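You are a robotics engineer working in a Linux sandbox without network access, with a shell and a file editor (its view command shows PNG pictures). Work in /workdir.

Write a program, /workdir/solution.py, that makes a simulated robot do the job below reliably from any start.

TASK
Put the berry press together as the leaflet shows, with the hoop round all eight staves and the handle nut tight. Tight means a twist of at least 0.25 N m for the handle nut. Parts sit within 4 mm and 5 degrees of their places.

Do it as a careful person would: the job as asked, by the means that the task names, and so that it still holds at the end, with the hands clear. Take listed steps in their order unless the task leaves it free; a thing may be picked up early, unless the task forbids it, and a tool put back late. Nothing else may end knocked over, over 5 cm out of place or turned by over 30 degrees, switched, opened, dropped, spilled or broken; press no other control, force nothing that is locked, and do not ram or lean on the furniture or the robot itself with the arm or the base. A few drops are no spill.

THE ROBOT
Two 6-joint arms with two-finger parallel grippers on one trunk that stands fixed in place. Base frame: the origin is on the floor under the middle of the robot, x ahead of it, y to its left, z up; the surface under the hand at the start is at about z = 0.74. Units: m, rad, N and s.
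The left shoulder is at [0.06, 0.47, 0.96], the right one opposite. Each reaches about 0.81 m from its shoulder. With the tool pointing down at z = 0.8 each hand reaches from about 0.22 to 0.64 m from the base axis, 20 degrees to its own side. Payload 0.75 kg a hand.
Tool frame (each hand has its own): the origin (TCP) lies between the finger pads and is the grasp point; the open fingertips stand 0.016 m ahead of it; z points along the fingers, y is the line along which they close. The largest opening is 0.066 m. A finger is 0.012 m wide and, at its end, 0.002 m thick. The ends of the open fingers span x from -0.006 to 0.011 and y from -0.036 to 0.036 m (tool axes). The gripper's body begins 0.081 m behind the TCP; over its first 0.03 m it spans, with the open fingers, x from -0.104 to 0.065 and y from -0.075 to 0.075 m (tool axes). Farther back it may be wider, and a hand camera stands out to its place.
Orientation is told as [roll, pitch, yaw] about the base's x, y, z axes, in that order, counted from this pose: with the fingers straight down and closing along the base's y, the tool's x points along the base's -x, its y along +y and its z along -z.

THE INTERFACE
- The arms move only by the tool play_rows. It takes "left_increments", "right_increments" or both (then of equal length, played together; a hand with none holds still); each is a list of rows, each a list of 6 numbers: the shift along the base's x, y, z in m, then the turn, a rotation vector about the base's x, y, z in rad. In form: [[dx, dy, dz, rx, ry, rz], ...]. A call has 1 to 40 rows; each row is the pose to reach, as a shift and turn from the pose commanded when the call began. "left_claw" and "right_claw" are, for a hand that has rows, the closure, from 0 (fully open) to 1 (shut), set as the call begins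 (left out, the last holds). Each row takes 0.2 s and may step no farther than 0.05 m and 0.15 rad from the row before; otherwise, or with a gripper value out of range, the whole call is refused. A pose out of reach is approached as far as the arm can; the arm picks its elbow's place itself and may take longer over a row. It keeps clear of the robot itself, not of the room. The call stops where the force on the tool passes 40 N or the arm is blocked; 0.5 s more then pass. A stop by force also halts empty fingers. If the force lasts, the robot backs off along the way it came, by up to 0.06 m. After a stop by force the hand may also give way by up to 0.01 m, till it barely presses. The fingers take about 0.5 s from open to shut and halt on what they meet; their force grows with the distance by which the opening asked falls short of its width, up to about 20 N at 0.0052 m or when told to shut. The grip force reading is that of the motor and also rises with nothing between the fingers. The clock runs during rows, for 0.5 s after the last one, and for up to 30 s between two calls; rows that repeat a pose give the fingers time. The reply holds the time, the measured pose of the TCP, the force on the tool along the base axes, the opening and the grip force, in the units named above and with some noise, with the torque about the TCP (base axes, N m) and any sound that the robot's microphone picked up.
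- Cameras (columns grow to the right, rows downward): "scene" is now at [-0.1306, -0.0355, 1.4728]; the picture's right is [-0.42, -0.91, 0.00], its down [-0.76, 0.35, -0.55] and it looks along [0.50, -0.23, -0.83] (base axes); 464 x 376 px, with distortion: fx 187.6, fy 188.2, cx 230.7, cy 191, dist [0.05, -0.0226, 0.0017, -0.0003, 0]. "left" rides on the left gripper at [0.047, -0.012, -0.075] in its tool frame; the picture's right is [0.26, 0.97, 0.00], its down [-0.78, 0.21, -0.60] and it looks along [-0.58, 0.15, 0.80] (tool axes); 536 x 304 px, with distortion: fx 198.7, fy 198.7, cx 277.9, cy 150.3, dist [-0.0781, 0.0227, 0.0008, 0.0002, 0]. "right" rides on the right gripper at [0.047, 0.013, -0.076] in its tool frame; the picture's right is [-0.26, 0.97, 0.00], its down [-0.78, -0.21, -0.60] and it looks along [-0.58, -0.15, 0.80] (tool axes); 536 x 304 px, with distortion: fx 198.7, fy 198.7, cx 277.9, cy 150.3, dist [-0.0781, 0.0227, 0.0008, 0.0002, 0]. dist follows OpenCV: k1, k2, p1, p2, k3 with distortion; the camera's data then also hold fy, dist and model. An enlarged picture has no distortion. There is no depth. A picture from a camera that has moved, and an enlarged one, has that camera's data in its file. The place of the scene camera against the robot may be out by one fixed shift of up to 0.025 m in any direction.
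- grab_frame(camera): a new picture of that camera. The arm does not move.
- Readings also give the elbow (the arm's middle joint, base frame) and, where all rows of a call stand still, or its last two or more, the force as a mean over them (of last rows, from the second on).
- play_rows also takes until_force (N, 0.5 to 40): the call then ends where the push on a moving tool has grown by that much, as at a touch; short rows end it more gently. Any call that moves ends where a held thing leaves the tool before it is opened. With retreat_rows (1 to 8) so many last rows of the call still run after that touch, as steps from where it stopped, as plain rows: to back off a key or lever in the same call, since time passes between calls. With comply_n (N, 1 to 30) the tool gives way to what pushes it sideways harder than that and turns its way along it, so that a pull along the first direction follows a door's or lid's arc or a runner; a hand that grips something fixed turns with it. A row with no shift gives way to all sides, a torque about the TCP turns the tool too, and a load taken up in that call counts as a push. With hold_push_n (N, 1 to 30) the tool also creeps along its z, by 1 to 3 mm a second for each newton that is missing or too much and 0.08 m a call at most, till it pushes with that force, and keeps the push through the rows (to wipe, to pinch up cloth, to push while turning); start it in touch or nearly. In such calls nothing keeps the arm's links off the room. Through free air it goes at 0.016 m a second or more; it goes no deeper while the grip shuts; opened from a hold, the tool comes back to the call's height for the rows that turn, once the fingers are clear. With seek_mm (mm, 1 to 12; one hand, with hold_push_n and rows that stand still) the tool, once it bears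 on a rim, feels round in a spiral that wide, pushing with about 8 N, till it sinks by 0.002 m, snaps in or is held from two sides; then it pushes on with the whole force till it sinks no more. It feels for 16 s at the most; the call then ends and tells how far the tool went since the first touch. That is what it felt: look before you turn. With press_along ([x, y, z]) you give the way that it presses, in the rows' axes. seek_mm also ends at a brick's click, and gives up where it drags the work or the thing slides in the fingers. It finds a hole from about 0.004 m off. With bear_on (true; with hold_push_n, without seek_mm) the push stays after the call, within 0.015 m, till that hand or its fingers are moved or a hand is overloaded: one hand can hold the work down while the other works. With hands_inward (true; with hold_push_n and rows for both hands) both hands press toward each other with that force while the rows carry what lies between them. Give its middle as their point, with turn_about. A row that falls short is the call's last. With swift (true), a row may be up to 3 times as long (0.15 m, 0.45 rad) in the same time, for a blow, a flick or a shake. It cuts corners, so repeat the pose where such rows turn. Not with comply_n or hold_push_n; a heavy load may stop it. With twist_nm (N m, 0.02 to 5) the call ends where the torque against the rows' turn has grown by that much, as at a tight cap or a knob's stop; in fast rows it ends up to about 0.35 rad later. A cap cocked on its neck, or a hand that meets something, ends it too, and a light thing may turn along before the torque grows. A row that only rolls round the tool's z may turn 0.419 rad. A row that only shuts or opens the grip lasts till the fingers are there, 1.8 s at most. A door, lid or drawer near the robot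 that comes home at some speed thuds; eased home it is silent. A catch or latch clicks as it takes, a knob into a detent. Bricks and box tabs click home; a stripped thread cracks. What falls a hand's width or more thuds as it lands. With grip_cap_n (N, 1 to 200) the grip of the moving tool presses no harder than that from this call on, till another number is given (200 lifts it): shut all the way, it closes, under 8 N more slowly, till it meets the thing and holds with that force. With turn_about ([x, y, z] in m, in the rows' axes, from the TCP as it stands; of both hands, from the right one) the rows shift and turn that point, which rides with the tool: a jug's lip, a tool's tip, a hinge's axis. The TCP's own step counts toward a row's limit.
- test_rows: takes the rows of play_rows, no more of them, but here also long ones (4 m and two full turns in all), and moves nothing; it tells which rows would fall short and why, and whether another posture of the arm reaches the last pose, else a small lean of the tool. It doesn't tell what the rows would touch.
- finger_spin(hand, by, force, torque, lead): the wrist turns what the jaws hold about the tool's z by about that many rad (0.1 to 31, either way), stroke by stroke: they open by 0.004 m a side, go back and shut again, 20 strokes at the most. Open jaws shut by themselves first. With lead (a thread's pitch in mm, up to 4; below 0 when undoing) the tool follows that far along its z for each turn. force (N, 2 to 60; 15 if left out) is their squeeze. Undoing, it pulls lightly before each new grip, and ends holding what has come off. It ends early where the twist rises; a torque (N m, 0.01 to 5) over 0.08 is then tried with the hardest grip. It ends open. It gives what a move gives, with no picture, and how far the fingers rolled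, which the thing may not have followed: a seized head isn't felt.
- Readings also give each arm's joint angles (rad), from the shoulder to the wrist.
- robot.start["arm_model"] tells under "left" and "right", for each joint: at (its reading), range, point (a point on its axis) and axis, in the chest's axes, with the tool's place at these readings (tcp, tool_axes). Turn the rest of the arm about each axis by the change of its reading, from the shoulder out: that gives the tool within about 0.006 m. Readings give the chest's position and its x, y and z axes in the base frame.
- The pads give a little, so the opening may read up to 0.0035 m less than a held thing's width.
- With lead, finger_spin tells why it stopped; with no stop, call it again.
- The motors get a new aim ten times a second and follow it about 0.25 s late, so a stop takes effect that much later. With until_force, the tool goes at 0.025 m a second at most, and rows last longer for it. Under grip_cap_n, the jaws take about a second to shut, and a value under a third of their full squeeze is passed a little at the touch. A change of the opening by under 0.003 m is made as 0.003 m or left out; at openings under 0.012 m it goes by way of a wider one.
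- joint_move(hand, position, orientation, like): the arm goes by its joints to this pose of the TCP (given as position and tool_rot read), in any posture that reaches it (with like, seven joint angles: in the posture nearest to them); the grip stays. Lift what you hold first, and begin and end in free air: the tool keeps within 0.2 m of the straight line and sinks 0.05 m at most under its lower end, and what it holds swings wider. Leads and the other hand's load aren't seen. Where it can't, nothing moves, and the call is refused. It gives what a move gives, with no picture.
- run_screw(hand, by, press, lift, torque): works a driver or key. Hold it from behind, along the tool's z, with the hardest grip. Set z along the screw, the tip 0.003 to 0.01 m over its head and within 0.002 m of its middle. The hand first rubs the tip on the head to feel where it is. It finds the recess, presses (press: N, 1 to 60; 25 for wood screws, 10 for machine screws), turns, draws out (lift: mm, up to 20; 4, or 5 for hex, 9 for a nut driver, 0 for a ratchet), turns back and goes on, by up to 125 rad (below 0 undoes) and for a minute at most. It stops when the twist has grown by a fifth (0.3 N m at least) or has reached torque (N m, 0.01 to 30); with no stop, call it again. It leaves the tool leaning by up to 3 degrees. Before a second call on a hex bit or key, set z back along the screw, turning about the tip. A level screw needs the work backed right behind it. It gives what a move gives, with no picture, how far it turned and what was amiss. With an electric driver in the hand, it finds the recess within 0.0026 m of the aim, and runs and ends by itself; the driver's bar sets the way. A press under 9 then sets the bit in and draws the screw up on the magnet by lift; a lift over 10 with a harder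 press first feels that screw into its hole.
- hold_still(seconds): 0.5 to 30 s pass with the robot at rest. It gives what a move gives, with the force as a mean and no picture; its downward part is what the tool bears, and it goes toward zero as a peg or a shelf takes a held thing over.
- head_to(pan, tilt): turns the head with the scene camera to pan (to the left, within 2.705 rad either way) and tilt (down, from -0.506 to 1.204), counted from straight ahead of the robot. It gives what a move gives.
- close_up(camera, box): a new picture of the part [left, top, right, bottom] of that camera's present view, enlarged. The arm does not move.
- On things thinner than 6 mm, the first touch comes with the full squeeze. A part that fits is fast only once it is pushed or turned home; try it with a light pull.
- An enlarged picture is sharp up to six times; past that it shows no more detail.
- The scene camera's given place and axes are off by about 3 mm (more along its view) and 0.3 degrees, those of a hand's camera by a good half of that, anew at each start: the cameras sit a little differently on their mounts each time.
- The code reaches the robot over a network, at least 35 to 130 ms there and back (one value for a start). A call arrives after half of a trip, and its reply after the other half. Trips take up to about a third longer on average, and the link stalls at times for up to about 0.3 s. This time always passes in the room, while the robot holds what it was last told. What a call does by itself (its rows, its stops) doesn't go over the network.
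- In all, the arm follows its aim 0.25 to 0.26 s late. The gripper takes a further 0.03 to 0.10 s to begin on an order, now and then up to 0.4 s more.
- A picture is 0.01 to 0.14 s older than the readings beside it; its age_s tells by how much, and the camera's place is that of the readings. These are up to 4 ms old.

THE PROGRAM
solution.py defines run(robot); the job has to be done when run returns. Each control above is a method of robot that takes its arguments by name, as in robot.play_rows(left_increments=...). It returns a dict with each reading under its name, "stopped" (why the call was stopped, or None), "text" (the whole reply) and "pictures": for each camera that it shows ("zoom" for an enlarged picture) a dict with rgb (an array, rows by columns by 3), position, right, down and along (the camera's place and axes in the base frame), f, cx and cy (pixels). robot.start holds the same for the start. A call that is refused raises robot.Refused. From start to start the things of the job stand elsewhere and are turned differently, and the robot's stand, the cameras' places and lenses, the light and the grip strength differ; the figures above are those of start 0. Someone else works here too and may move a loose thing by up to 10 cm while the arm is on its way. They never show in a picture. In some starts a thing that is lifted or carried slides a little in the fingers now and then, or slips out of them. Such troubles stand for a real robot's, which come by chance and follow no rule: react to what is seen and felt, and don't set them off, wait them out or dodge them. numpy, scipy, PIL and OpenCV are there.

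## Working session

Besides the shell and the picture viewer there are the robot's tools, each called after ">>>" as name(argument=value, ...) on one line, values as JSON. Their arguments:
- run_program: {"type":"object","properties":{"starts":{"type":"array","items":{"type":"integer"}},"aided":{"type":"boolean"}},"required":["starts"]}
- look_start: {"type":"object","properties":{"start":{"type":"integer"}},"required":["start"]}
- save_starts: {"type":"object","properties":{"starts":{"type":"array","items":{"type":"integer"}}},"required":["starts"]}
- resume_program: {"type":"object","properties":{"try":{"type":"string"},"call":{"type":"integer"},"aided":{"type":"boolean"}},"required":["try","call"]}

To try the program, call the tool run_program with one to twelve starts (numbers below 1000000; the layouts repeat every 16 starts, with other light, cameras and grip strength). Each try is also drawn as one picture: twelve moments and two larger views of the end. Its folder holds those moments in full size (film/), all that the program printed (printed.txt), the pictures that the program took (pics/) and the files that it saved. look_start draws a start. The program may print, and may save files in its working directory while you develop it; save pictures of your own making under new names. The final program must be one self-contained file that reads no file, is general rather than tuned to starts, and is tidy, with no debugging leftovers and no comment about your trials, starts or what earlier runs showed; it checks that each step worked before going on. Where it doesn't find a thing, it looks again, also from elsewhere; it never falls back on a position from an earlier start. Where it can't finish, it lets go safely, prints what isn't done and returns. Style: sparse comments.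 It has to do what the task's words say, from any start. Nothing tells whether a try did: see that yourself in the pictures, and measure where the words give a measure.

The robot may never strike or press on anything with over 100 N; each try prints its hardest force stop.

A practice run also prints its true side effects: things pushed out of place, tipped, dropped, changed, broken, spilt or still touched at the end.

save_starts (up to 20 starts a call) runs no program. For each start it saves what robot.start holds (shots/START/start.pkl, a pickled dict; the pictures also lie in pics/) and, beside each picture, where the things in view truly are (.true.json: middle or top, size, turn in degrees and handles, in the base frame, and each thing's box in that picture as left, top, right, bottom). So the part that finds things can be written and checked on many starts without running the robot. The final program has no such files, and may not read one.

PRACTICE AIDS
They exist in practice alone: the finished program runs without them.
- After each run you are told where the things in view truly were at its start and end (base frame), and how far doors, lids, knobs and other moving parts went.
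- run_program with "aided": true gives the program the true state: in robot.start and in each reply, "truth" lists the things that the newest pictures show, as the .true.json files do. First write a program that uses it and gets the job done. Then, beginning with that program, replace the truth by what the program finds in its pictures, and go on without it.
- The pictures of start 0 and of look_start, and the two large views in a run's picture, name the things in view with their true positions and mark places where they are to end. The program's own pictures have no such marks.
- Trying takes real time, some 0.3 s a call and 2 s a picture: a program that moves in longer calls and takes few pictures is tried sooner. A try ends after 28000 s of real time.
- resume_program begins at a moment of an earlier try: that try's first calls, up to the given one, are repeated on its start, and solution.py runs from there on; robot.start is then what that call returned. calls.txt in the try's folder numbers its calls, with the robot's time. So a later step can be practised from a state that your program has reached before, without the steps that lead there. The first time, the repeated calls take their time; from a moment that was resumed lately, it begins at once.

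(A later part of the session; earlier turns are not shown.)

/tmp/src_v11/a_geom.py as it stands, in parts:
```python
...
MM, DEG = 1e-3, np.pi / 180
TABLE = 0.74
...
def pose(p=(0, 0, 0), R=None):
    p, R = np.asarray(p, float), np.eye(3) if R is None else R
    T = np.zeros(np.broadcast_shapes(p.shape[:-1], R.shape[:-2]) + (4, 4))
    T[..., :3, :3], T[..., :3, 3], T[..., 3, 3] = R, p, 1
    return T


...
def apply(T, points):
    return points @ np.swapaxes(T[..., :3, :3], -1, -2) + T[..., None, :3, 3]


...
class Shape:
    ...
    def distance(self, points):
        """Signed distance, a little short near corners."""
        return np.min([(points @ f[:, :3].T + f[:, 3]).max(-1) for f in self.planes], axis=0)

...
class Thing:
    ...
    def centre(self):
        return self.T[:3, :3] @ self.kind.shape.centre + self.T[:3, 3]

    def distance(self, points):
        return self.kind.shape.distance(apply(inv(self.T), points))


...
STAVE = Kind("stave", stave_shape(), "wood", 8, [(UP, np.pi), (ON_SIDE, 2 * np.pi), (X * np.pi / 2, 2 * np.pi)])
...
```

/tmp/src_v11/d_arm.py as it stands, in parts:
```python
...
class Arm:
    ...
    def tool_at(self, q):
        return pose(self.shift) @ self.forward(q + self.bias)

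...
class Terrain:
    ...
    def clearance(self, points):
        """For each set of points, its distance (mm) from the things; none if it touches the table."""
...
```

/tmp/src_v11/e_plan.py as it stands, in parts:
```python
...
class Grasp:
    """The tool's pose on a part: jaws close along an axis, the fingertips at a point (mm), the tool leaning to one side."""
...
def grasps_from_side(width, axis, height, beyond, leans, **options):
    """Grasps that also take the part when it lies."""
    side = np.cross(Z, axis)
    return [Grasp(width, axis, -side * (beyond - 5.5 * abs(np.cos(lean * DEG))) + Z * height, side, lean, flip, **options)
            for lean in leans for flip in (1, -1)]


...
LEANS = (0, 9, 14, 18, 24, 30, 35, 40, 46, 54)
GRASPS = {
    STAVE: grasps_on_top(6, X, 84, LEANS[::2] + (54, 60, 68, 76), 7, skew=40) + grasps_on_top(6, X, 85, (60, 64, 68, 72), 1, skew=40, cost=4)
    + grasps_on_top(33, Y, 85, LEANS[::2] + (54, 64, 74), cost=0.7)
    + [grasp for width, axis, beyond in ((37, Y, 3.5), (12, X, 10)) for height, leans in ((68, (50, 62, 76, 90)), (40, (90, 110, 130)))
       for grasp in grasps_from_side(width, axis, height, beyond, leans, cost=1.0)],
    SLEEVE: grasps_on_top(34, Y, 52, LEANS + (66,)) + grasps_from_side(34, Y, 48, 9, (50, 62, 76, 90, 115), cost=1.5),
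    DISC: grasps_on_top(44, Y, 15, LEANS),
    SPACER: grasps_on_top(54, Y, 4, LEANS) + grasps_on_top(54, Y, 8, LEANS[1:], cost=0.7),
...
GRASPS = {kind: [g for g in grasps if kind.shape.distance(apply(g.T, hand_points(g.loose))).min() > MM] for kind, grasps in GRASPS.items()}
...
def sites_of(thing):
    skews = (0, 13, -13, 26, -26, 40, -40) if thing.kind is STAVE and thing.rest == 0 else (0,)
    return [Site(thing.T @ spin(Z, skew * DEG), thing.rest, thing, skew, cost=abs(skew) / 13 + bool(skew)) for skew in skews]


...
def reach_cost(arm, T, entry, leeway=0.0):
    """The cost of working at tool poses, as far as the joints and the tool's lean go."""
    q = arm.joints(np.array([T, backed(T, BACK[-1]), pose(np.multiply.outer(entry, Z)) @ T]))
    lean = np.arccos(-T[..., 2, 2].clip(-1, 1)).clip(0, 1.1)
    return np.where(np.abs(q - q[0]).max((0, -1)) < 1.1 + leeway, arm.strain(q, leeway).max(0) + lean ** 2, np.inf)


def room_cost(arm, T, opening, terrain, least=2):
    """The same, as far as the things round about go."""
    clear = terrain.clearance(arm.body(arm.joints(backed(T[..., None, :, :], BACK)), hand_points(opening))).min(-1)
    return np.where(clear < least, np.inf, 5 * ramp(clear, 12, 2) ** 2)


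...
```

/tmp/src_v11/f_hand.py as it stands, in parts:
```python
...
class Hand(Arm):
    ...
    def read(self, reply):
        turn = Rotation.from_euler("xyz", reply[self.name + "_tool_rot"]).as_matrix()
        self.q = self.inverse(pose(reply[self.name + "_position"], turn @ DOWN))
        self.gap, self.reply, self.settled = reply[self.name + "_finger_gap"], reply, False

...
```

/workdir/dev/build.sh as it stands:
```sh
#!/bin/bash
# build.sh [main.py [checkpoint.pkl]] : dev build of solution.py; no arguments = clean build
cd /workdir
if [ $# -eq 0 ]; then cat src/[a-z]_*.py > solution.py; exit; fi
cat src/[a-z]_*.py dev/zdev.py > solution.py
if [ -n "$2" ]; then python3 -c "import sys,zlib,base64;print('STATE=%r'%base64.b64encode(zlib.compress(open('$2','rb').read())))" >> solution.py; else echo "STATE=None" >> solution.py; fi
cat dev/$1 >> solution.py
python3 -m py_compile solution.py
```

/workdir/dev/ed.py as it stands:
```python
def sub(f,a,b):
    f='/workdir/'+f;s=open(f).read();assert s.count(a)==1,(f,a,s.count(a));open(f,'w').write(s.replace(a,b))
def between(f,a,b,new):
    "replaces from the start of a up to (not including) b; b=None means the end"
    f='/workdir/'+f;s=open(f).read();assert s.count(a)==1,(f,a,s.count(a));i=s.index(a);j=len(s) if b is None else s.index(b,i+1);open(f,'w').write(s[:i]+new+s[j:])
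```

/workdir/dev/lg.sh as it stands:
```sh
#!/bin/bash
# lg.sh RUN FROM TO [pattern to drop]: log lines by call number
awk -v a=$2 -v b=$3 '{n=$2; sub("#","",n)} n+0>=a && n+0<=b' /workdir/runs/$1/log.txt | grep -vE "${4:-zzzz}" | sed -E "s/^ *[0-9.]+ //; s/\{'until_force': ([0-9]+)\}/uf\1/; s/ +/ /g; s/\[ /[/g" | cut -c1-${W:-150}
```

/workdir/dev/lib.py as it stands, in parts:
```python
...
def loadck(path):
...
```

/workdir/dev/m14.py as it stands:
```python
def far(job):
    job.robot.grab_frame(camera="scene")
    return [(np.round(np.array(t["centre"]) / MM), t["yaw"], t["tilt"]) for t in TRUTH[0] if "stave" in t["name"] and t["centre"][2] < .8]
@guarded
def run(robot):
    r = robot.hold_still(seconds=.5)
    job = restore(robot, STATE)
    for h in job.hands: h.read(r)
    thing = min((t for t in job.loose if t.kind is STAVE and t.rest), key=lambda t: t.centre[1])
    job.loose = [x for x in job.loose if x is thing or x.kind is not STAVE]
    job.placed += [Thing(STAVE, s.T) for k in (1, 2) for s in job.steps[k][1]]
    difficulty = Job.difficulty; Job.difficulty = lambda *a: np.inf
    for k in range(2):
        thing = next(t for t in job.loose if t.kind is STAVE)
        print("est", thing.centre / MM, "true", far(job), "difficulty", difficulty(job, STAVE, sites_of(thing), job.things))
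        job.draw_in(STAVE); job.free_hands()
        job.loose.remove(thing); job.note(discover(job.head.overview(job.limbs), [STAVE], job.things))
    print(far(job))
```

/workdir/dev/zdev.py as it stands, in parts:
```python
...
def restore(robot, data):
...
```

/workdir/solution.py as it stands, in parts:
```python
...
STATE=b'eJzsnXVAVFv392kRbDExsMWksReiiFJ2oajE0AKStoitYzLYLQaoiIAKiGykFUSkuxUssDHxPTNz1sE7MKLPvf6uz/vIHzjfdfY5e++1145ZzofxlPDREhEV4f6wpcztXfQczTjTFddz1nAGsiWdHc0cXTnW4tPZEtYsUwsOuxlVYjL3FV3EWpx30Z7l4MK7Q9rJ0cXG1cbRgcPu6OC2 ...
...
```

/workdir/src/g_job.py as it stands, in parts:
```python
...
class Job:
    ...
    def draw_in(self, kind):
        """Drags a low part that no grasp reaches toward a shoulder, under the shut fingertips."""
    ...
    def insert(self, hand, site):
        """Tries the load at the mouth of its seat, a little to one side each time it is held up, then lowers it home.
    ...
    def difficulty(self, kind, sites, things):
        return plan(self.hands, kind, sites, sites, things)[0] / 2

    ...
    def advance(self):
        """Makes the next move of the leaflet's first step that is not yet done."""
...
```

```bash
cd /workdir; cat > /tmp/e6.py <<'EOF'
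import sys; sys.path.insert(0,'dev')
from ed import *
between('src/g_job.py','''            top, swept = np.r_''','''        cost, hand, tools = min(options, key=lambda option: option[0], default''','''            height, swept = points[:, 2].max(), apply(way[2:], points + Z * 2 * MM)
            if height < TABLE + 0.04 and swept[..., 0].min() > self.table_edge + 0.03 and terrain.clearance(swept).min() >= 7:
                line = thing.centre + np.outer(np.arange(35) * MM, inward)
                spot = line[max(0, (thing.distance(line) < 0).sum() - 11)]
                for lean, flip in itertools.product(LEANS, (1, -1)):
                    tools = way @ pose([*spot[:2], height]) @ Grasp(0, np.cross(Z, inward), 0 * X, inward, lean, flip).T
                    cost = (reach_cost(hand, tools, 0.03, 0.08) + room_cost(hand, tools, 0, terrain)).max()
                    options.append((cost + abs(swerve) / 20, hand, tools))
''')
EOF
python3 /tmp/e6.py; dev/build.sh m14.py runs/048_start116/ck0083.pkl; cd dev; OMP_NUM_THREADS=1 python3 - <<'EOF'
from lib import *
j=loadck('048_start116/ck0083.pkl')
t=min((t for t in j.loose if t.kind is STAVE and t.rest),key=lambda t:t.centre[1])
j.loose=[x for x in j.loose if x is t or x.kind is not STAVE]
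class Stop(Exception): pass
def travel(hand,q,o): print('travel',hand.name,q,np.degrees(np.arccos(-hand.tool_at(q)[2,2])));raise Stop
j.travel=travel
try: j.draw_in(STAVE)
except Exception as e: print(repr(e))
EOF
```

```text
travel left [-0.33  1.1   0.74 -0.02  0.72 -0.02] 34.99999999999998
Stop()
```

>>> resume_program(try="047_start116", call=604, aided=true)

```text
start 116: the program ran to its end; ended at 802 s after 67 calls; force stops 0; side effects: none; picture: runs/050_start116/film.png
truly, at the start (base frame, m): screw sleeve middle [0.308, -0.033, 0.775], turned -161.0 degrees; oak pressing disc middle [0.613, -0.11, 0.754], turned -125.0 degrees; spacer block middle [0.419, 0.303, 0.749], turned 57.0 degrees; spacer block middle [0.424, 0.178, 0.749], turned 53.0 degrees; thrust head middle [0.329, -0.327, 0.748], turned -45.0 degrees; brass ring middle [0.483, -0.397, 0.744], turned -78.0 degrees; basket stave middle [0.73, 0.265, 0.79], turned 5.0 degrees; basket stave middle [0.76, 0.168, 0.79], turned -85.0 degrees; basket stave middle [0.357, 0.153, 0.79], turned 153.0 degrees; basket stave middle [0.663, 0.229, 0.79], turned -146.0 degrees; basket stave middle [0.406, 0.426, 0.79], turned 102.0 degrees; basket stave middle [0.67, 0.043, 0.79], turned 125.0 degrees; basket stave middle [0.347, 0.279, 0.79], turned -88.0 degrees; basket stave middle [0.597, 0.486, 0.746], turned -140.0 degrees; iron hoop middle [0.608, -0.339, 0.748], turned 89.0 degrees; handle nut middle [0.485, -0.171, 0.752], turned 125.0 degrees
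truly, at the end (base frame, m): screw sleeve middle [0.496, 0.001, 0.811], turned 179.0 degrees; oak pressing disc middle [0.613, -0.11, 0.754], turned -125.0 degrees; spacer block middle [0.419, 0.303, 0.749], turned 57.0 degrees; spacer block middle [0.424, 0.178, 0.749], turned 53.0 degrees; thrust head middle [0.329, -0.327, 0.748], turned -45.0 degrees; brass ring middle [0.483, -0.397, 0.744], turned -78.0 degrees; basket stave middle [0.536, -0.041, 0.826], turned 135.0 degrees; basket stave middle [0.454, 0.041, 0.826], turned 135.0 degrees; basket stave middle [0.553, 0.0, 0.826], turned -180.0 degrees; basket stave middle [0.734, 0.226, 0.746], turned 7.0 degrees; basket stave middle [0.537, 0.041, 0.826], turned -135.0 degrees; basket stave middle [0.495, -0.058, 0.826], turned -90.0 degrees; basket stave middle [0.495, 0.058, 0.826], turned 90.0 degrees; basket stave middle [0.437, 0.0, 0.826], turned 0.0 degrees; iron hoop middle [0.608, -0.339, 0.748], turned 89.0 degrees; handle nut middle [0.485, -0.171, 0.752], turned 125.0 degrees
est [738.5 239.8 746. ] true [(array([742., 226., 746.]), -28.0, 90)] difficulty inf
est [734.6 239.4 746. ] true [(array([739., 225., 746.]), 6.0, 90)] difficulty inf
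[(array([734., 226., 746.]), 7.0, 90)]
```

```bash
cd /workdir; W=170 dev/lg.sh 050_start116 0 200 | head -34
```

```text
#85 play l 19 mFalse err [-7.1 0.1 -20.5] [0.8 2. -0.1] q 0.74 0.73 F [-2. 0.7 2.9] gap 0.0 
#86 play l 1 err [-0.8 -0.6 -2.3] [0. 0.3 -0. ] q 0.74 0.70 F [-2.9 1. 1.1] gap 0.0 
#87 play l 1 p err [0.9 1.2 1.1] [-0.3 -0.3 0.1] q 0.75 0.67 F [6.8 -3.3 1.3] gap 0.0 
#88 play l 4 u5 p err [-0.2 1.5 13.9] [-0. -0.1 0.1] q 0.75 0.67 F [12.5 -4.5 -3. ] gap 0.0 STOP
#89 play l 3 u5 p err [2.9 -0.1 16.4] [-0.7 -1.1 0.2] q 0.75 0.65 F [5.5 -2.1 -0.7] gap 0.0 STOP
#90 play l 1 p err [0.1 -4. 4.1] [-0.1 -0.3 -0.3] q 0.74 0.68 F [-16.7 5.8 2.9] gap 0.0 
#91 play l 1 p err [-1. -4.1 0.7] [-0.1 -0.2 -0.4] q 0.75 0.67 F [9.2 -3.3 0.3] gap 0.0 
#92 play l 4 u5 p err [-1.3 -4.9 15. ] [-0.3 -0.3 -0.2] q 0.75 0.67 F [6.5 -2.5 -1.1] gap 0.0 STOP
#93 play l 1 p err [-0.7 -4.2 3.8] [0.1 -0.3 -0.7] q 0.74 0.68 F [-15.6 5.3 2.2] gap 0.0 
#94 play l 1 p err [1.5 -0.3 3.6] [0.2 -0.5 -0.5] q 0.74 0.67 F [5.9 -1.4 0.4] gap 0.0 
#94 feel left 16.6 [1. -0.7 16.7]
#95 play l 18 h4 p[0, 0, -1] err [15.7 -8.5 -16.1] [-1.7 -4.3 -0.8] q 1.28 0.26 F [16.7 -3.5 3.3] gap 0.0 
#96 play l 5 err [-17.4 0.1 -29.8] [1.2 3.7 -0.2] q 1.32 0.35 F [11.9 -4.5 -7. ] gap 0.0 
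#96 FREE [(None, 0.0), (None, 19.8)]
#98 play l 3 err [0.9 -1.2 1.2] [-0.4 -0.3 0. ] q 1.32 0.34 F [0.7 -0.3 0.5] gap 6.0 
#99 play l 5 err [2. 0.9 1.4] [0.5 -0.1 -0.3] q 1.46 0.34 F [13.1 -4.3 -5.5] gap 6.0 
#100 play l 16 mFalse err [5.7 -4.1 16. ] [-0.2 -1.6 0.1] q 1.58 1.90 F [6.8 -0.5 4.7] gap 6.0 
#117 found stave [734.6 239.4 746. ] rest 1 score 0.93
#119 play l 19 mFalse err [-6.7 0. -15.1] [0.5 1.3 -0.1] q 0.80 0.69 F [4.1 -0.4 2.6] gap 0.0 
#120 play l 1 err [0.4 1.5 -0.8] [0.1 0.2 0.1] q 0.77 0.68 F [-17.9 5.8 3.9] gap 0.0 
#121 play l 1 p err [1.1 0.7 1.2] [-0.4 -0.1 0.1] q 0.78 0.66 F [2.1 -1.1 3.2] gap 0.0 
#122 play l 5 u5 p err [-0.2 3.3 11.9] [-0.1 0.3 0.1] q 0.78 0.66 F [15.9 -5. -4.4] gap 0.0 STOP
#123 play l 3 u5 p err [0.6 -1.9 13.5] [-0.1 -0.5 -0.3] q 0.78 0.64 F [3.6 -1.5 -0.6] gap 0.0 STOP
#124 play l 1 p err [2.7 0.2 6.2] [0.1 -0.6 -0.2] q 0.77 0.66 F [-17.8 5. 3.2] gap 0.0 
#125 play l 1 p err [1.3 0.5 1.9] [0. -0.1 -0. ] q 0.77 0.66 F [5.1 -1.8 0.4] gap 0.0 
#125 feel left 15.5 [1.5 1.4 15.4]
#126 play l 18 h4 p[0, 0, -1] err [18.8 -6.6 -14.8] [-2. -4.7 -0.5] q 1.30 0.25 F [16.3 -4.5 5.7] gap 0.0 
#127 play l 5 err [-19.2 5.8 -35.4] [1.6 4.5 0.3] q 1.34 0.34 F [13.3 -3. -6. ] gap 0.0 
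#127 FREE [(None, 0.0), (None, 19.8)]
#129 play l 3 err [1.8 1.1 0.6] [0.4 -0.5 -0. ] q 1.34 0.34 F [0.7 1.3 -0.1] gap 6.0 
#130 play l 4 err [-1.4 -1.3 0.6] [-0.1 0.3 0.1] q 1.48 0.34 F [13.1 -2.5 -5.9] gap 6.0 
#131 play l 17 mFalse err [6.9 -2.5 16.5] [-0.5 -1.5 0.5] q 1.57 1.90 F [5.2 -0.4 5.1] gap 6.0 
#148 found stave [730.3 240.7 746. ] rest 1 score 0.94
#149 last left [6.8 -20.4 90. -0.6 108.9 6.2]
```

```bash
cd /workdir; cp /tmp/src_v11/*.py src/; cat > /tmp/e7.py <<'EOF'
import sys; sys.path.insert(0,'dev')
from ed import *
sub('src/e_plan.py','''    + [grasp for width, axis, beyond in ((37, Y, 3.5), (12, X, 10)) for height, leans in ((68, (50, 62, 76, 90)), (40, (90, 110, 130)))
       for grasp in grasps_from_side(width, axis, height, beyond, leans, cost=1.0)],
''','''    + [grasp for width, axis, beyond in ((37, Y, 3.5), (12, X, 10))
       for height, leans, cost in ((68, (50, 62, 76, 90), 1), (40, (90, 110, 130), 1), (16, (122, 130), 4))
       for grasp in grasps_from_side(width, axis, height, beyond, leans, cost=cost)],
''')
EOF
python3 /tmp/e7.py; cat > dev/m14.py <<'EOF'
def far(job):
    job.robot.grab_frame(camera="scene")
    return [(np.round(np.array(t["centre"]) / MM), t["yaw"], t["tilt"]) for t in TRUTH[0] if "stave" in t["name"] and t["centre"][2] < .8]
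@guarded
def run(robot):
    r = robot.hold_still(seconds=.5)
    job = restore(robot, STATE)
    for h in job.hands: h.read(r)
    thing = min((t for t in job.loose if t.kind is STAVE and t.rest), key=lambda t: t.centre[1])
    job.loose = [x for x in job.loose if x is thing or x.kind is not STAVE]
    free = job.steps[2][1].pop(2)
    job.placed += [Thing(STAVE, s.T) for k in (1, 2) for s in job.steps[k][1]]
    job.steps[1][1].clear(); job.steps[2][1][:] = [free]
    while job.steps[2][1]:
        job.advance(); print(far(job))
EOF
sed -i 's/^\(NAMED.update.*\)$/\1/' dev/zdev.py; dev/build.sh m14.py runs/048_start116/ck0083.pkl; cd dev; OMP_NUM_THREADS=1 python3 - <<'EOF'
from lib import *
j=loadck('048_start116/ck0083.pkl')
t=min((t for t in j.loose if t.kind is STAVE and t.rest),key=lambda t:t.centre[1])
j.loose=[x for x in j.loose if x is t or x.kind is not STAVE]
print(len(GRASPS[STAVE]),j.difficulty(STAVE,sites_of(t),j.things))
print([(s.T[:2,3]-j.press[0].T[:2,3]).round(3) for s in j.steps[2][1]])
EOF
```

```text
76 9.431223319161248
[array([-0.04,  0.04]), array([-0.06,  0.  ]), array([-0.04, -0.04]), array([-0.  , -0.06])]
```

>>> resume_program(try="047_start116", call=604, aided=true)

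```text
start 116: the program ran to its end; ended at 857 s after 101 calls; force stops 0; side effects: none; picture: runs/051_start116/film.png
truly, at the start (base frame, m): screw sleeve middle [0.308, -0.033, 0.775], turned -161.0 degrees; oak pressing disc middle [0.613, -0.11, 0.754], turned -125.0 degrees; spacer block middle [0.419, 0.303, 0.749], turned 57.0 degrees; spacer block middle [0.424, 0.178, 0.749], turned 53.0 degrees; thrust head middle [0.329, -0.327, 0.748], turned -45.0 degrees; brass ring middle [0.483, -0.397, 0.744], turned -78.0 degrees; basket stave middle [0.73, 0.265, 0.79], turned 5.0 degrees; basket stave middle [0.76, 0.168, 0.79], turned -85.0 degrees; basket stave middle [0.357, 0.153, 0.79], turned 153.0 degrees; basket stave middle [0.663, 0.229, 0.79], turned -146.0 degrees; basket stave middle [0.406, 0.426, 0.79], turned 102.0 degrees; basket stave middle [0.67, 0.043, 0.79], turned 125.0 degrees; basket stave middle [0.347, 0.279, 0.79], turned -88.0 degrees; basket stave middle [0.597, 0.486, 0.746], turned -140.0 degrees; iron hoop middle [0.608, -0.339, 0.748], turned 89.0 degrees; handle nut middle [0.485, -0.171, 0.752], turned 125.0 degrees
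truly, at the end (base frame, m): screw sleeve middle [0.496, 0.001, 0.811], turned 179.0 degrees; oak pressing disc middle [0.613, -0.11, 0.754], turned -125.0 degrees; spacer block middle [0.419, 0.303, 0.749], turned 57.0 degrees; spacer block middle [0.424, 0.178, 0.749], turned 53.0 degrees; thrust head middle [0.329, -0.327, 0.748], turned -45.0 degrees; brass ring middle [0.483, -0.397, 0.744], turned -78.0 degrees; basket stave middle [0.536, -0.041, 0.826], turned 135.0 degrees; basket stave middle [0.454, 0.041, 0.826], turned 135.0 degrees; basket stave middle [0.553, 0.0, 0.826], turned -180.0 degrees; basket stave middle [0.454, -0.041, 0.826], turned -135.0 degrees; basket stave middle [0.537, 0.041, 0.826], turned -135.0 degrees; basket stave middle [0.495, -0.058, 0.826], turned -90.0 degrees; basket stave middle [0.495, 0.058, 0.826], turned 90.0 degrees; basket stave middle [0.437, 0.0, 0.826], turned 0.0 degrees; iron hoop middle [0.608, -0.339, 0.748], turned 89.0 degrees; handle nut middle [0.485, -0.171, 0.752], turned 125.0 degrees
[(array([308., 124., 746.]), -119.0, 90)]
[(array([642., 329., 790.]), -139.0, 0)]
[]
```

```bash
cd /workdir/dev; sed -i 's/^                if m is None: raise.*$/                pass/' t_plan.py; export OMP_NUM_THREADS=1 OPENBLAS_NUM_THREADS=1; LIM=18 python3 t_plan.py $(seq 16 31) | grep -v "^  early" | paste -sd' ' | sed 's/start/\nstart/g' | cut -c1-170; cd ..; dev/build.sh; python3 -m py_compile solution.py; diff /tmp/solution_047.py solution.py; cp -r src /tmp/src_v12; md5sum solution.py
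```

```text
start 16 B [ 0.49 -0.3 ]   moves 21 time 19 
start 17 B [ 0.44 -0.15]   moves 16 time 12 
start 18 B [ 0.44 -0.15]   moves 20 time 20 
start 19 B [ 0.44 -0.35]   moves 18 time 13 
start 20 B [ 0.49 -0.  ]   moves 19 time 14 
start 21 B [ 0.44 -0.25]   moves 19 time 15 
start 22 B [ 0.44 -0.15]   moves 19 time 15 
start 23 B [ 0.44 -0.2 ]   moves 18 time 14 
start 24 B [ 0.44 -0.15]   moves 19 time 14 
start 25 B [ 0.49 -0.2 ]   moves 21 time 21 
start 26 B [ 0.44 -0.2 ]   moves 19 time 16 
start 27 B [ 0.49 -0.05]   moves 19 time 14 
start 28 B [ 0.49 -0.15]   moves 17 time 12 
start 29 B [ 0.49 -0.3 ]   moves 18 time 14 
start 30 B [ 0.44 -0.15]   moves 18 time 15 
start 31 B [ 0.49 -0.3 ]   moves 20 time 18
792,793c792,794
<     + [grasp for width, axis, beyond in ((37, Y, 3.5), (12, X, 10)) for height, leans in ((68, (50, 62, 76, 90)), (40, (90, 110, 130)))
<        for grasp in grasps_from_side(width, axis, height, beyond, leans, cost=1.0)],
---
>     + [grasp for width, axis, beyond in ((37, Y, 3.5), (12, X, 10))
>        for height, leans, cost in ((68, (50, 62, 76, 90), 1), (40, (90, 110, 130), 1), (16, (122, 130), 4))
>        for grasp in grasps_from_side(width, axis, height, beyond, leans, cost=cost)],
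743d6e96d3b1970ad13d9c4aa02b622b  solution.py
```

>>> run_program(starts=[124,125,126,127,128,131,132,134])

```text
start 124: the program ran to its end; ended at 1241 s after 925 calls; force stops 0; side effects: none; picture: runs/052_start124/film.png
truly, at the start (base frame, m): screw sleeve middle [0.359, -0.213, 0.775], turned -94.0 degrees; oak pressing disc middle [0.359, -0.313, 0.754], turned 102.0 degrees; spacer block middle [0.398, 0.031, 0.749], turned 108.0 degrees; spacer block middle [0.354, 0.176, 0.749], turned 167.0 degrees; thrust head middle [0.385, -0.458, 0.748], turned -84.0 degrees; brass ring middle [0.377, -0.548, 0.744], turned -98.0 degrees; basket stave middle [0.59, -0.027, 0.79], turned -179.0 degrees; basket stave middle [0.689, 0.228, 0.79], turned 102.0 degrees; basket stave middle [0.308, -0.156, 0.79], turned 75.0 degrees; basket stave middle [0.31, 0.098, 0.79], turned -29.0 degrees; basket stave middle [0.398, -0.11, 0.79], turned -24.0 degrees; basket stave middle [0.462, -0.032, 0.79], turned 71.0 degrees; basket stave middle [0.437, 0.205, 0.79], turned 176.0 degrees; basket stave middle [0.659, -0.148, 0.79], turned -36.0 degrees; iron hoop middle [0.575, -0.397, 0.748], turned -124.0 degrees; handle nut middle [0.344, -0.071, 0.752], turned 76.0 degrees
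truly, at the end (base frame, m): screw sleeve middle [0.494, -0.151, 0.811], turned 161.0 degrees; oak pressing disc middle [0.495, -0.15, 0.86], turned 32.0 degrees; spacer block middle [0.496, -0.149, 0.883], turned 26.0 degrees; spacer block middle [0.495, -0.149, 0.901], turned 163.0 degrees; thrust head middle [0.495, -0.149, 0.918], turned 77.0 degrees; brass ring middle [0.496, -0.15, 0.93], turned 107.0 degrees; basket stave middle [0.437, -0.15, 0.826], turned -180.0 degrees; basket stave middle [0.495, -0.207, 0.826], turned -90.0 degrees; basket stave middle [0.536, -0.191, 0.826], turned 135.0 degrees; basket stave middle [0.553, -0.149, 0.826], turned 0.0 degrees; basket stave middle [0.454, -0.191, 0.826], turned -135.0 degrees; basket stave middle [0.495, -0.093, 0.826], turned 90.0 degrees; basket stave middle [0.536, -0.109, 0.826], turned -135.0 degrees; basket stave middle [0.455, -0.11, 0.826], turned -45.0 degrees; iron hoop middle [0.495, -0.15, 0.864], turned -87.0 degrees; handle nut middle [0.495, -0.15, 0.946], turned 133.0 degrees
The press is together and its handle nut is tight.

start 125: the program ran to its end; ended at 1127 s after 900 calls; force stops 0; side effects: none; picture: runs/052_start125/film.png
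truly, at the start (base frame, m): screw sleeve middle [0.685, -0.223, 0.775], turned -1.0 degrees; oak pressing disc middle [0.357, -0.491, 0.754], turned -46.0 degrees; spacer block middle [0.349, -0.206, 0.749], turned 163.0 degrees; spacer block middle [0.393, 0.115, 0.749], turned 83.0 degrees; thrust head middle [0.579, -0.66, 0.748], turned 76.0 degrees; brass ring middle [0.505, -0.646, 0.744], turned -62.0 degrees; basket stave middle [0.654, -0.302, 0.79], turned 10.0 degrees; basket stave middle [0.325, 0.177, 0.79], turned 112.0 degrees; basket stave middle [0.709, -0.169, 0.79], turned -25.0 degrees; basket stave middle [0.655, -0.371, 0.79], turned -163.0 degrees; basket stave middle [0.418, -0.108, 0.79], turned 177.0 degrees; basket stave middle [0.632, -0.217, 0.79], turned -116.0 degrees; basket stave middle [0.675, 0.139, 0.79], turned 167.0 degrees; basket stave middle [0.393, -0.02, 0.79], turned -175.0 degrees; iron hoop middle [0.564, -0.508, 0.748], turned 177.0 degrees; handle nut middle [0.331, -0.296, 0.752], turned 31.0 degrees
truly, at the end (base frame, m): screw sleeve middle [0.496, -0.3, 0.811], turned 108.0 degrees; oak pressing disc middle [0.495, -0.301, 0.86], turned -94.0 degrees; spacer block middle [0.496, -0.3, 0.883], turned 117.0 degrees; spacer block middle [0.496, -0.3, 0.901], turned 75.0 degrees; thrust head middle [0.496, -0.3, 0.918], turned 55.0 degrees; brass ring middle [0.496, -0.299, 0.93], turned -46.0 degrees; basket stave middle [0.438, -0.3, 0.826], turned 0.0 degrees; basket stave middle [0.455, -0.341, 0.826], turned -135.0 degrees; basket stave middle [0.495, -0.358, 0.826], turned -90.0 degrees; basket stave middle [0.553, -0.3, 0.826], turned 0.0 degrees; basket stave middle [0.536, -0.341, 0.826], turned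 135.0 degrees; basket stave middle [0.495, -0.243, 0.826], turned -90.0 degrees; basket stave middle [0.454, -0.259, 0.826], turned 135.0 degrees; basket stave middle [0.536, -0.259, 0.826], turned 45.0 degrees; iron hoop middle [0.496, -0.3, 0.864], turned 93.0 degrees; handle nut middle [0.495, -0.3, 0.946], turned 131.0 degrees
The press is together and its handle nut is tight.

start 126: the program ran to its end; ended at 1391 s after 1126 calls; force stops 0; side effects: none; picture: runs/052_start126/film.png
truly, at the start (base frame, m): screw sleeve middle [0.356, 0.203, 0.775], turned 70.0 degrees; oak pressing disc middle [0.277, -0.364, 0.754], turned 86.0 degrees; spacer block middle [0.285, 0.103, 0.749], turned 50.0 degrees; spacer block middle [0.561, 0.009, 0.749], turned -128.0 degrees; thrust head middle [0.301, -0.585, 0.748], turned 135.0 degrees; brass ring middle [0.458, -0.598, 0.744], turned -81.0 degrees; basket stave middle [0.618, -0.181, 0.79], turned 173.0 degrees; basket stave middle [0.601, -0.115, 0.79], turned 89.0 degrees; basket stave middle [0.691, 0.163, 0.79], turned -26.0 degrees; basket stave middle [0.37, 0.297, 0.79], turned -114.0 degrees; basket stave middle [0.435, 0.345, 0.79], turned 3.0 degrees; basket stave middle [0.556, -0.076, 0.79], turned -84.0 degrees; basket stave middle [0.324, -0.024, 0.79], turned -10.0 degrees; basket stave middle [0.531, 0.337, 0.746], turned -117.0 degrees; iron hoop middle [0.433, -0.36, 0.748], turned -93.0 degrees; handle nut middle [0.597, -0.296, 0.752], turned 21.0 degrees
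truly, at the end (base frame, m): screw sleeve middle [0.444, -0.151, 0.811], turned 124.0 degrees; oak pressing disc middle [0.277, -0.364, 0.754], turned 86.0 degrees; spacer block middle [0.285, 0.103, 0.749], turned 50.0 degrees; spacer block middle [0.561, 0.009, 0.749], turned -128.0 degrees; thrust head middle [0.301, -0.585, 0.748], turned 135.0 degrees; brass ring middle [0.458, -0.598, 0.744], turned -81.0 degrees; basket stave middle [0.391, -0.15, 0.826], turned -180.0 degrees; basket stave middle [0.405, -0.19, 0.826], turned -135.0 degrees; basket stave middle [0.445, -0.208, 0.826], turned -89.0 degrees; basket stave middle [0.404, -0.109, 0.826], turned 135.0 degrees; basket stave middle [0.487, -0.107, 0.826], turned 45.0 degrees; basket stave middle [0.486, -0.191, 0.826], turned -46.0 degrees; basket stave middle [0.5, -0.153, 0.827], turned 0.0 degrees; basket stave middle [0.445, -0.092, 0.826], turned 90.0 degrees; iron hoop middle [0.45, -0.168, 0.851], turned 85.0 degrees; handle nut middle [0.597, -0.296, 0.752], turned 21.0 degrees
Not done: 1 x hoop not fitted; 1 x pressing disc not fitted; 1 x spacer not fitted; 1 x spacer not fitted; 1 x thrust head not fitted; 1 x brass ring not fitted; 1 x handle nut not fitted; the handle nut is not tight. Last setback: no hoop is to be seen.

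start 127: the program ran to its end; ended at 1162 s after 971 calls; force stops 0; side effects: none; picture: runs/052_start127/film.png
truly, at the start (base frame, m): screw sleeve middle [0.47, 0.215, 0.775], turned -38.0 degrees; oak pressing disc middle [0.386, -0.5, 0.754], turned 155.0 degrees; spacer block middle [0.388, -0.002, 0.749], turned -10.0 degrees; spacer block middle [0.602, -0.189, 0.749], turned 95.0 degrees; thrust head middle [0.323, -0.626, 0.748], turned 164.0 degrees; brass ring middle [0.465, -0.755, 0.744], turned -87.0 degrees; basket stave middle [0.302, 0.011, 0.79], turned 52.0 degrees; basket stave middle [0.331, -0.327, 0.79], turned -171.0 degrees; basket stave middle [0.379, -0.241, 0.79], turned 120.0 degrees; basket stave middle [0.374, -0.104, 0.79], turned -15.0 degrees; basket stave middle [0.559, 0.151, 0.79], turned -155.0 degrees; basket stave middle [0.342, -0.163, 0.79], turned 69.0 degrees; basket stave middle [0.331, -0.088, 0.79], turned 157.0 degrees; basket stave middle [0.716, 0.074, 0.79], turned -176.0 degrees; iron hoop middle [0.587, -0.517, 0.748], turned -92.0 degrees; handle nut middle [0.44, -0.13, 0.752], turned -94.0 degrees
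truly, at the end (base frame, m): screw sleeve middle [0.496, -0.3, 0.811], turned -12.0 degrees; oak pressing disc middle [0.496, -0.3, 0.86], turned 111.0 degrees; spacer block middle [0.496, -0.3, 0.901], turned 133.0 degrees; spacer block middle [0.496, -0.3, 0.883], turned 62.0 degrees; thrust head middle [0.495, -0.299, 0.918], turned -92.0 degrees; brass ring middle [0.496, -0.3, 0.93], turned -103.0 degrees; basket stave middle [0.553, -0.3, 0.826], turned 0.0 degrees; basket stave middle [0.454, -0.341, 0.826], turned -135.0 degrees; basket stave middle [0.536, -0.341, 0.826], turned -45.0 degrees; basket stave middle [0.495, -0.242, 0.826], turned -90.0 degrees; basket stave middle [0.454, -0.259, 0.826], turned -45.0 degrees; basket stave middle [0.536, -0.259, 0.826], turned 45.0 degrees; basket stave middle [0.437, -0.3, 0.826], turned 0.0 degrees; basket stave middle [0.495, -0.357, 0.826], turned 90.0 degrees; iron hoop middle [0.495, -0.3, 0.864], turned -87.0 degrees; handle nut middle [0.495, -0.3, 0.946], turned 129.0 degrees
The press is together and its handle nut is tight.

start 128: the program ran to its end; ended at 1317 s after 1080 calls; force stops 0; side effects: none; picture: runs/052_start128/film.png
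truly, at the start (base frame, m): screw sleeve middle [0.392, 0.131, 0.775], turned 34.0 degrees; oak pressing disc middle [0.537, -0.711, 0.754], turned -31.0 degrees; spacer block middle [0.551, -0.181, 0.749], turned 78.0 degrees; spacer block middle [0.509, 0.193, 0.749], turned 159.0 degrees; thrust head middle [0.379, -0.777, 0.748], turned 82.0 degrees; brass ring middle [0.326, -0.641, 0.744], turned -78.0 degrees; basket stave middle [0.384, -0.083, 0.79], turned 66.0 degrees; basket stave middle [0.398, 0.206, 0.79], turned -57.0 degrees; basket stave middle [0.367, -0.216, 0.79], turned 101.0 degrees; basket stave middle [0.46, 0.167, 0.746], turned 84.0 degrees; basket stave middle [0.315, -0.258, 0.79], turned 93.0 degrees; basket stave middle [0.58, 0.189, 0.746], turned -92.0 degrees; basket stave middle [0.434, -0.156, 0.79], turned -141.0 degrees; basket stave middle [0.31, 0.073, 0.79], turned -122.0 degrees; iron hoop middle [0.453, -0.484, 0.748], turned -24.0 degrees; handle nut middle [0.678, -0.306, 0.752], turned 5.0 degrees
truly, at the end (base frame, m): screw sleeve middle [0.496, -0.301, 0.811], turned 31.0 degrees; oak pressing disc middle [0.495, -0.3, 0.86], turned -38.0 degrees; spacer block middle [0.495, -0.301, 0.883], turned 15.0 degrees; spacer block middle [0.495, -0.299, 0.901], turned 117.0 degrees; thrust head middle [0.495, -0.3, 0.918], turned 160.0 degrees; brass ring middle [0.495, -0.3, 0.93], turned -111.0 degrees; basket stave middle [0.536, -0.259, 0.826], turned 45.0 degrees; basket stave middle [0.495, -0.357, 0.826], turned 90.0 degrees; basket stave middle [0.536, -0.341, 0.826], turned -45.0 degrees; basket stave middle [0.454, -0.341, 0.826], turned -135.0 degrees; basket stave middle [0.495, -0.242, 0.826], turned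 -90.0 degrees; basket stave middle [0.454, -0.259, 0.826], turned 135.0 degrees; basket stave middle [0.553, -0.3, 0.826], turned 0.0 degrees; basket stave middle [0.438, -0.3, 0.826], turned -180.0 degrees; iron hoop middle [0.496, -0.3, 0.864], turned -87.0 degrees; handle nut middle [0.495, -0.3, 0.946], turned 11.0 degrees
The press is together and its handle nut is tight.

start 131: the program ran to its end; ended at 1092 s after 878 calls; force stops 1, the hardest at 40 N; side effects: none; picture: runs/052_start131/film.png
truly, at the start (base frame, m): screw sleeve middle [0.424, -0.201, 0.775], turned 167.0 degrees; oak pressing disc middle [0.322, -0.537, 0.754], turned 133.0 degrees; spacer block middle [0.382, -0.046, 0.749], turned -96.0 degrees; spacer block middle [0.334, 0.095, 0.749], turned 5.0 degrees; thrust head middle [0.278, -0.855, 0.748], turned -178.0 degrees; brass ring middle [0.329, -0.707, 0.744], turned -98.0 degrees; basket stave middle [0.607, 0.035, 0.79], turned -37.0 degrees; basket stave middle [0.274, -0.201, 0.79], turned -27.0 degrees; basket stave middle [0.319, -0.415, 0.79], turned 138.0 degrees; basket stave middle [0.667, -0.124, 0.79], turned 76.0 degrees; basket stave middle [0.543, -0.191, 0.79], turned 135.0 degrees; basket stave middle [0.546, 0.112, 0.79], turned -14.0 degrees; basket stave middle [0.562, -0.299, 0.79], turned 50.0 degrees; basket stave middle [0.479, -0.227, 0.79], turned -53.0 degrees; iron hoop middle [0.501, -0.566, 0.748], turned 89.0 degrees; handle nut middle [0.271, -0.307, 0.752], turned -108.0 degrees
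truly, at the end (base frame, m): screw sleeve middle [0.446, -0.35, 0.811], turned -37.0 degrees; oak pressing disc middle [0.445, -0.349, 0.86], turned 111.0 degrees; spacer block middle [0.446, -0.35, 0.883], turned -101.0 degrees; spacer block middle [0.445, -0.349, 0.901], turned 46.0 degrees; thrust head middle [0.444, -0.35, 0.918], turned -40.0 degrees; brass ring middle [0.445, -0.349, 0.93], turned -102.0 degrees; basket stave middle [0.445, -0.407, 0.826], turned -90.0 degrees; basket stave middle [0.445, -0.293, 0.826], turned -90.0 degrees; basket stave middle [0.486, -0.391, 0.826], turned -45.0 degrees; basket stave middle [0.387, -0.35, 0.826], turned 0.0 degrees; basket stave middle [0.485, -0.31, 0.826], turned 45.0 degrees; basket stave middle [0.404, -0.309, 0.826], turned 135.0 degrees; basket stave middle [0.503, -0.35, 0.826], turned -180.0 degrees; basket stave middle [0.404, -0.391, 0.826], turned 45.0 degrees; iron hoop middle [0.445, -0.35, 0.864], turned -87.0 degrees; handle nut middle [0.445, -0.35, 0.946], turned -4.0 degrees
The press is together and its handle nut is tight.

start 132: the program ran to its end; ended at 1582 s after 1239 calls; force stops 0; side effects: none; picture: runs/052_start132/film.png
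truly, at the start (base frame, m): screw sleeve middle [0.308, -0.033, 0.775], turned -161.0 degrees; oak pressing disc middle [0.613, -0.11, 0.754], turned -125.0 degrees; spacer block middle [0.419, 0.303, 0.749], turned 57.0 degrees; spacer block middle [0.424, 0.178, 0.749], turned 53.0 degrees; thrust head middle [0.329, -0.327, 0.748], turned -45.0 degrees; brass ring middle [0.483, -0.397, 0.744], turned -78.0 degrees; basket stave middle [0.73, 0.265, 0.79], turned 5.0 degrees; basket stave middle [0.76, 0.168, 0.79], turned -85.0 degrees; basket stave middle [0.357, 0.153, 0.79], turned 153.0 degrees; basket stave middle [0.663, 0.229, 0.79], turned -146.0 degrees; basket stave middle [0.406, 0.426, 0.79], turned 102.0 degrees; basket stave middle [0.67, 0.043, 0.79], turned 125.0 degrees; basket stave middle [0.347, 0.279, 0.79], turned -88.0 degrees; basket stave middle [0.597, 0.486, 0.746], turned -140.0 degrees; iron hoop middle [0.608, -0.339, 0.748], turned 89.0 degrees; handle nut middle [0.485, -0.171, 0.752], turned 125.0 degrees
truly, at the end (base frame, m): screw sleeve middle [0.496, -0.001, 0.811], turned 180.0 degrees; oak pressing disc middle [0.495, 0.001, 0.86], turned -165.0 degrees; spacer block middle [0.496, 0.0, 0.883], turned -58.0 degrees; spacer block middle [0.495, 0.0, 0.901], turned -8.0 degrees; thrust head middle [0.496, 0.0, 0.918], turned -121.0 degrees; brass ring middle [0.495, -0.001, 0.93], turned -144.0 degrees; basket stave middle [0.437, 0.0, 0.826], turned 0.0 degrees; basket stave middle [0.454, -0.041, 0.826], turned -135.0 degrees; basket stave middle [0.495, 0.058, 0.826], turned 90.0 degrees; basket stave middle [0.553, 0.0, 0.826], turned -180.0 degrees; basket stave middle [0.536, -0.041, 0.826], turned -45.0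 degrees; basket stave middle [0.454, 0.04, 0.826], turned 135.0 degrees; basket stave middle [0.536, 0.041, 0.826], turned 45.0 degrees; basket stave middle [0.495, -0.057, 0.826], turned 90.0 degrees; iron hoop middle [0.496, 0.0, 0.864], turned 93.0 degrees; handle nut middle [0.495, 0.0, 0.946], turned -8.0 degrees
The press is together and its handle nut is tight.

start 134: the program ran to its end; ended at 1397 s after 1122 calls; force stops 0; side effects: none; picture: runs/052_start134/film.png
truly, at the start (base frame, m): screw sleeve middle [0.572, 0.167, 0.775], turned -116.0 degrees; oak pressing disc middle [0.346, -0.33, 0.754], turned -61.0 degrees; spacer block middle [0.612, 0.082, 0.749], turned 123.0 degrees; spacer block middle [0.322, 0.302, 0.749], turned -21.0 degrees; thrust head middle [0.3, -0.523, 0.748], turned -153.0 degrees; brass ring middle [0.439, -0.601, 0.744], turned -121.0 degrees; basket stave middle [0.277, 0.075, 0.79], turned 17.0 degrees; basket stave middle [0.259, -0.15, 0.746], turned 8.0 degrees; basket stave middle [0.283, -0.086, 0.79], turned -41.0 degrees; basket stave middle [0.35, 0.217, 0.79], turned -90.0 degrees; basket stave middle [0.298, 0.16, 0.79], turned -53.0 degrees; basket stave middle [0.608, -0.117, 0.79], turned -140.0 degrees; basket stave middle [0.415, 0.316, 0.79], turned -82.0 degrees; basket stave middle [0.493, 0.34, 0.79], turned -101.0 degrees; iron hoop middle [0.53, -0.399, 0.748], turned -6.0 degrees; handle nut middle [0.388, 0.003, 0.752], turned -93.0 degrees
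truly, at the end (base frame, m): screw sleeve middle [0.445, -0.151, 0.811], turned -92.0 degrees; oak pressing disc middle [0.346, -0.33, 0.754], turned -61.0 degrees; spacer block middle [0.612, 0.082, 0.749], turned 123.0 degrees; spacer block middle [0.322, 0.302, 0.749], turned -21.0 degrees; thrust head middle [0.3, -0.523, 0.748], turned -153.0 degrees; brass ring middle [0.439, -0.601, 0.744], turned -121.0 degrees; basket stave middle [0.486, -0.112, 0.827], turned -135.0 degrees; basket stave middle [0.387, -0.15, 0.826], turned 0.0 degrees; basket stave middle [0.503, -0.15, 0.826], turned 1.0 degrees; basket stave middle [0.445, -0.205, 0.826], turned 90.0 degrees; basket stave middle [0.448, -0.095, 0.827], turned -90.0 degrees; basket stave middle [0.404, -0.191, 0.826], turned -135.0 degrees; basket stave middle [0.484, -0.19, 0.826], turned 135.0 degrees; basket stave middle [0.401, -0.109, 0.827], turned 135.0 degrees; iron hoop middle [0.466, -0.145, 0.849], turned 101.0 degrees; handle nut middle [0.388, 0.003, 0.752], turned -93.0 degrees
Not done: 1 x hoop not fitted; 1 x pressing disc not fitted; 1 x spacer not fitted; 1 x spacer not fitted; 1 x thrust head not fitted; 1 x brass ring not fitted; 1 x handle nut not fitted; the handle nut is not tight. Last setback: no hoop is to be seen.
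```

```bash
cd /workdir; ls runs/052_start126 runs/052_start134; cat runs/052_start126/printed.txt | tail -20; cat runs/052_start134/printed.txt | tail -20; wc -l src/*.py
```

```text
runs/052_start126:
calls.txt
film
film.png
pics
printed.txt
solution.py

runs/052_start134:
calls.txt
film
film.png
pics
printed.txt
solution.py
Not done: 1 x hoop not fitted; 1 x pressing disc not fitted; 1 x spacer not fitted; 1 x spacer not fitted; 1 x thrust head not fitted; 1 x brass ring not fitted; 1 x handle nut not fitted; the handle nut is not tight. Last setback: no hoop is to be seen.
Not done: 1 x hoop not fitted; 1 x pressing disc not fitted; 1 x spacer not fitted; 1 x spacer not fitted; 1 x thrust head not fitted; 1 x brass ring not fitted; 1 x handle nut not fitted; the handle nut is not tight. Last setback: no hoop is to be seen.
  246 src/a_geom.py
  171 src/b_see.py
  164 src/c_find.py
  160 src/d_arm.py
  188 src/e_plan.py
  290 src/f_hand.py
  606 src/g_job.py
 1825 total
```

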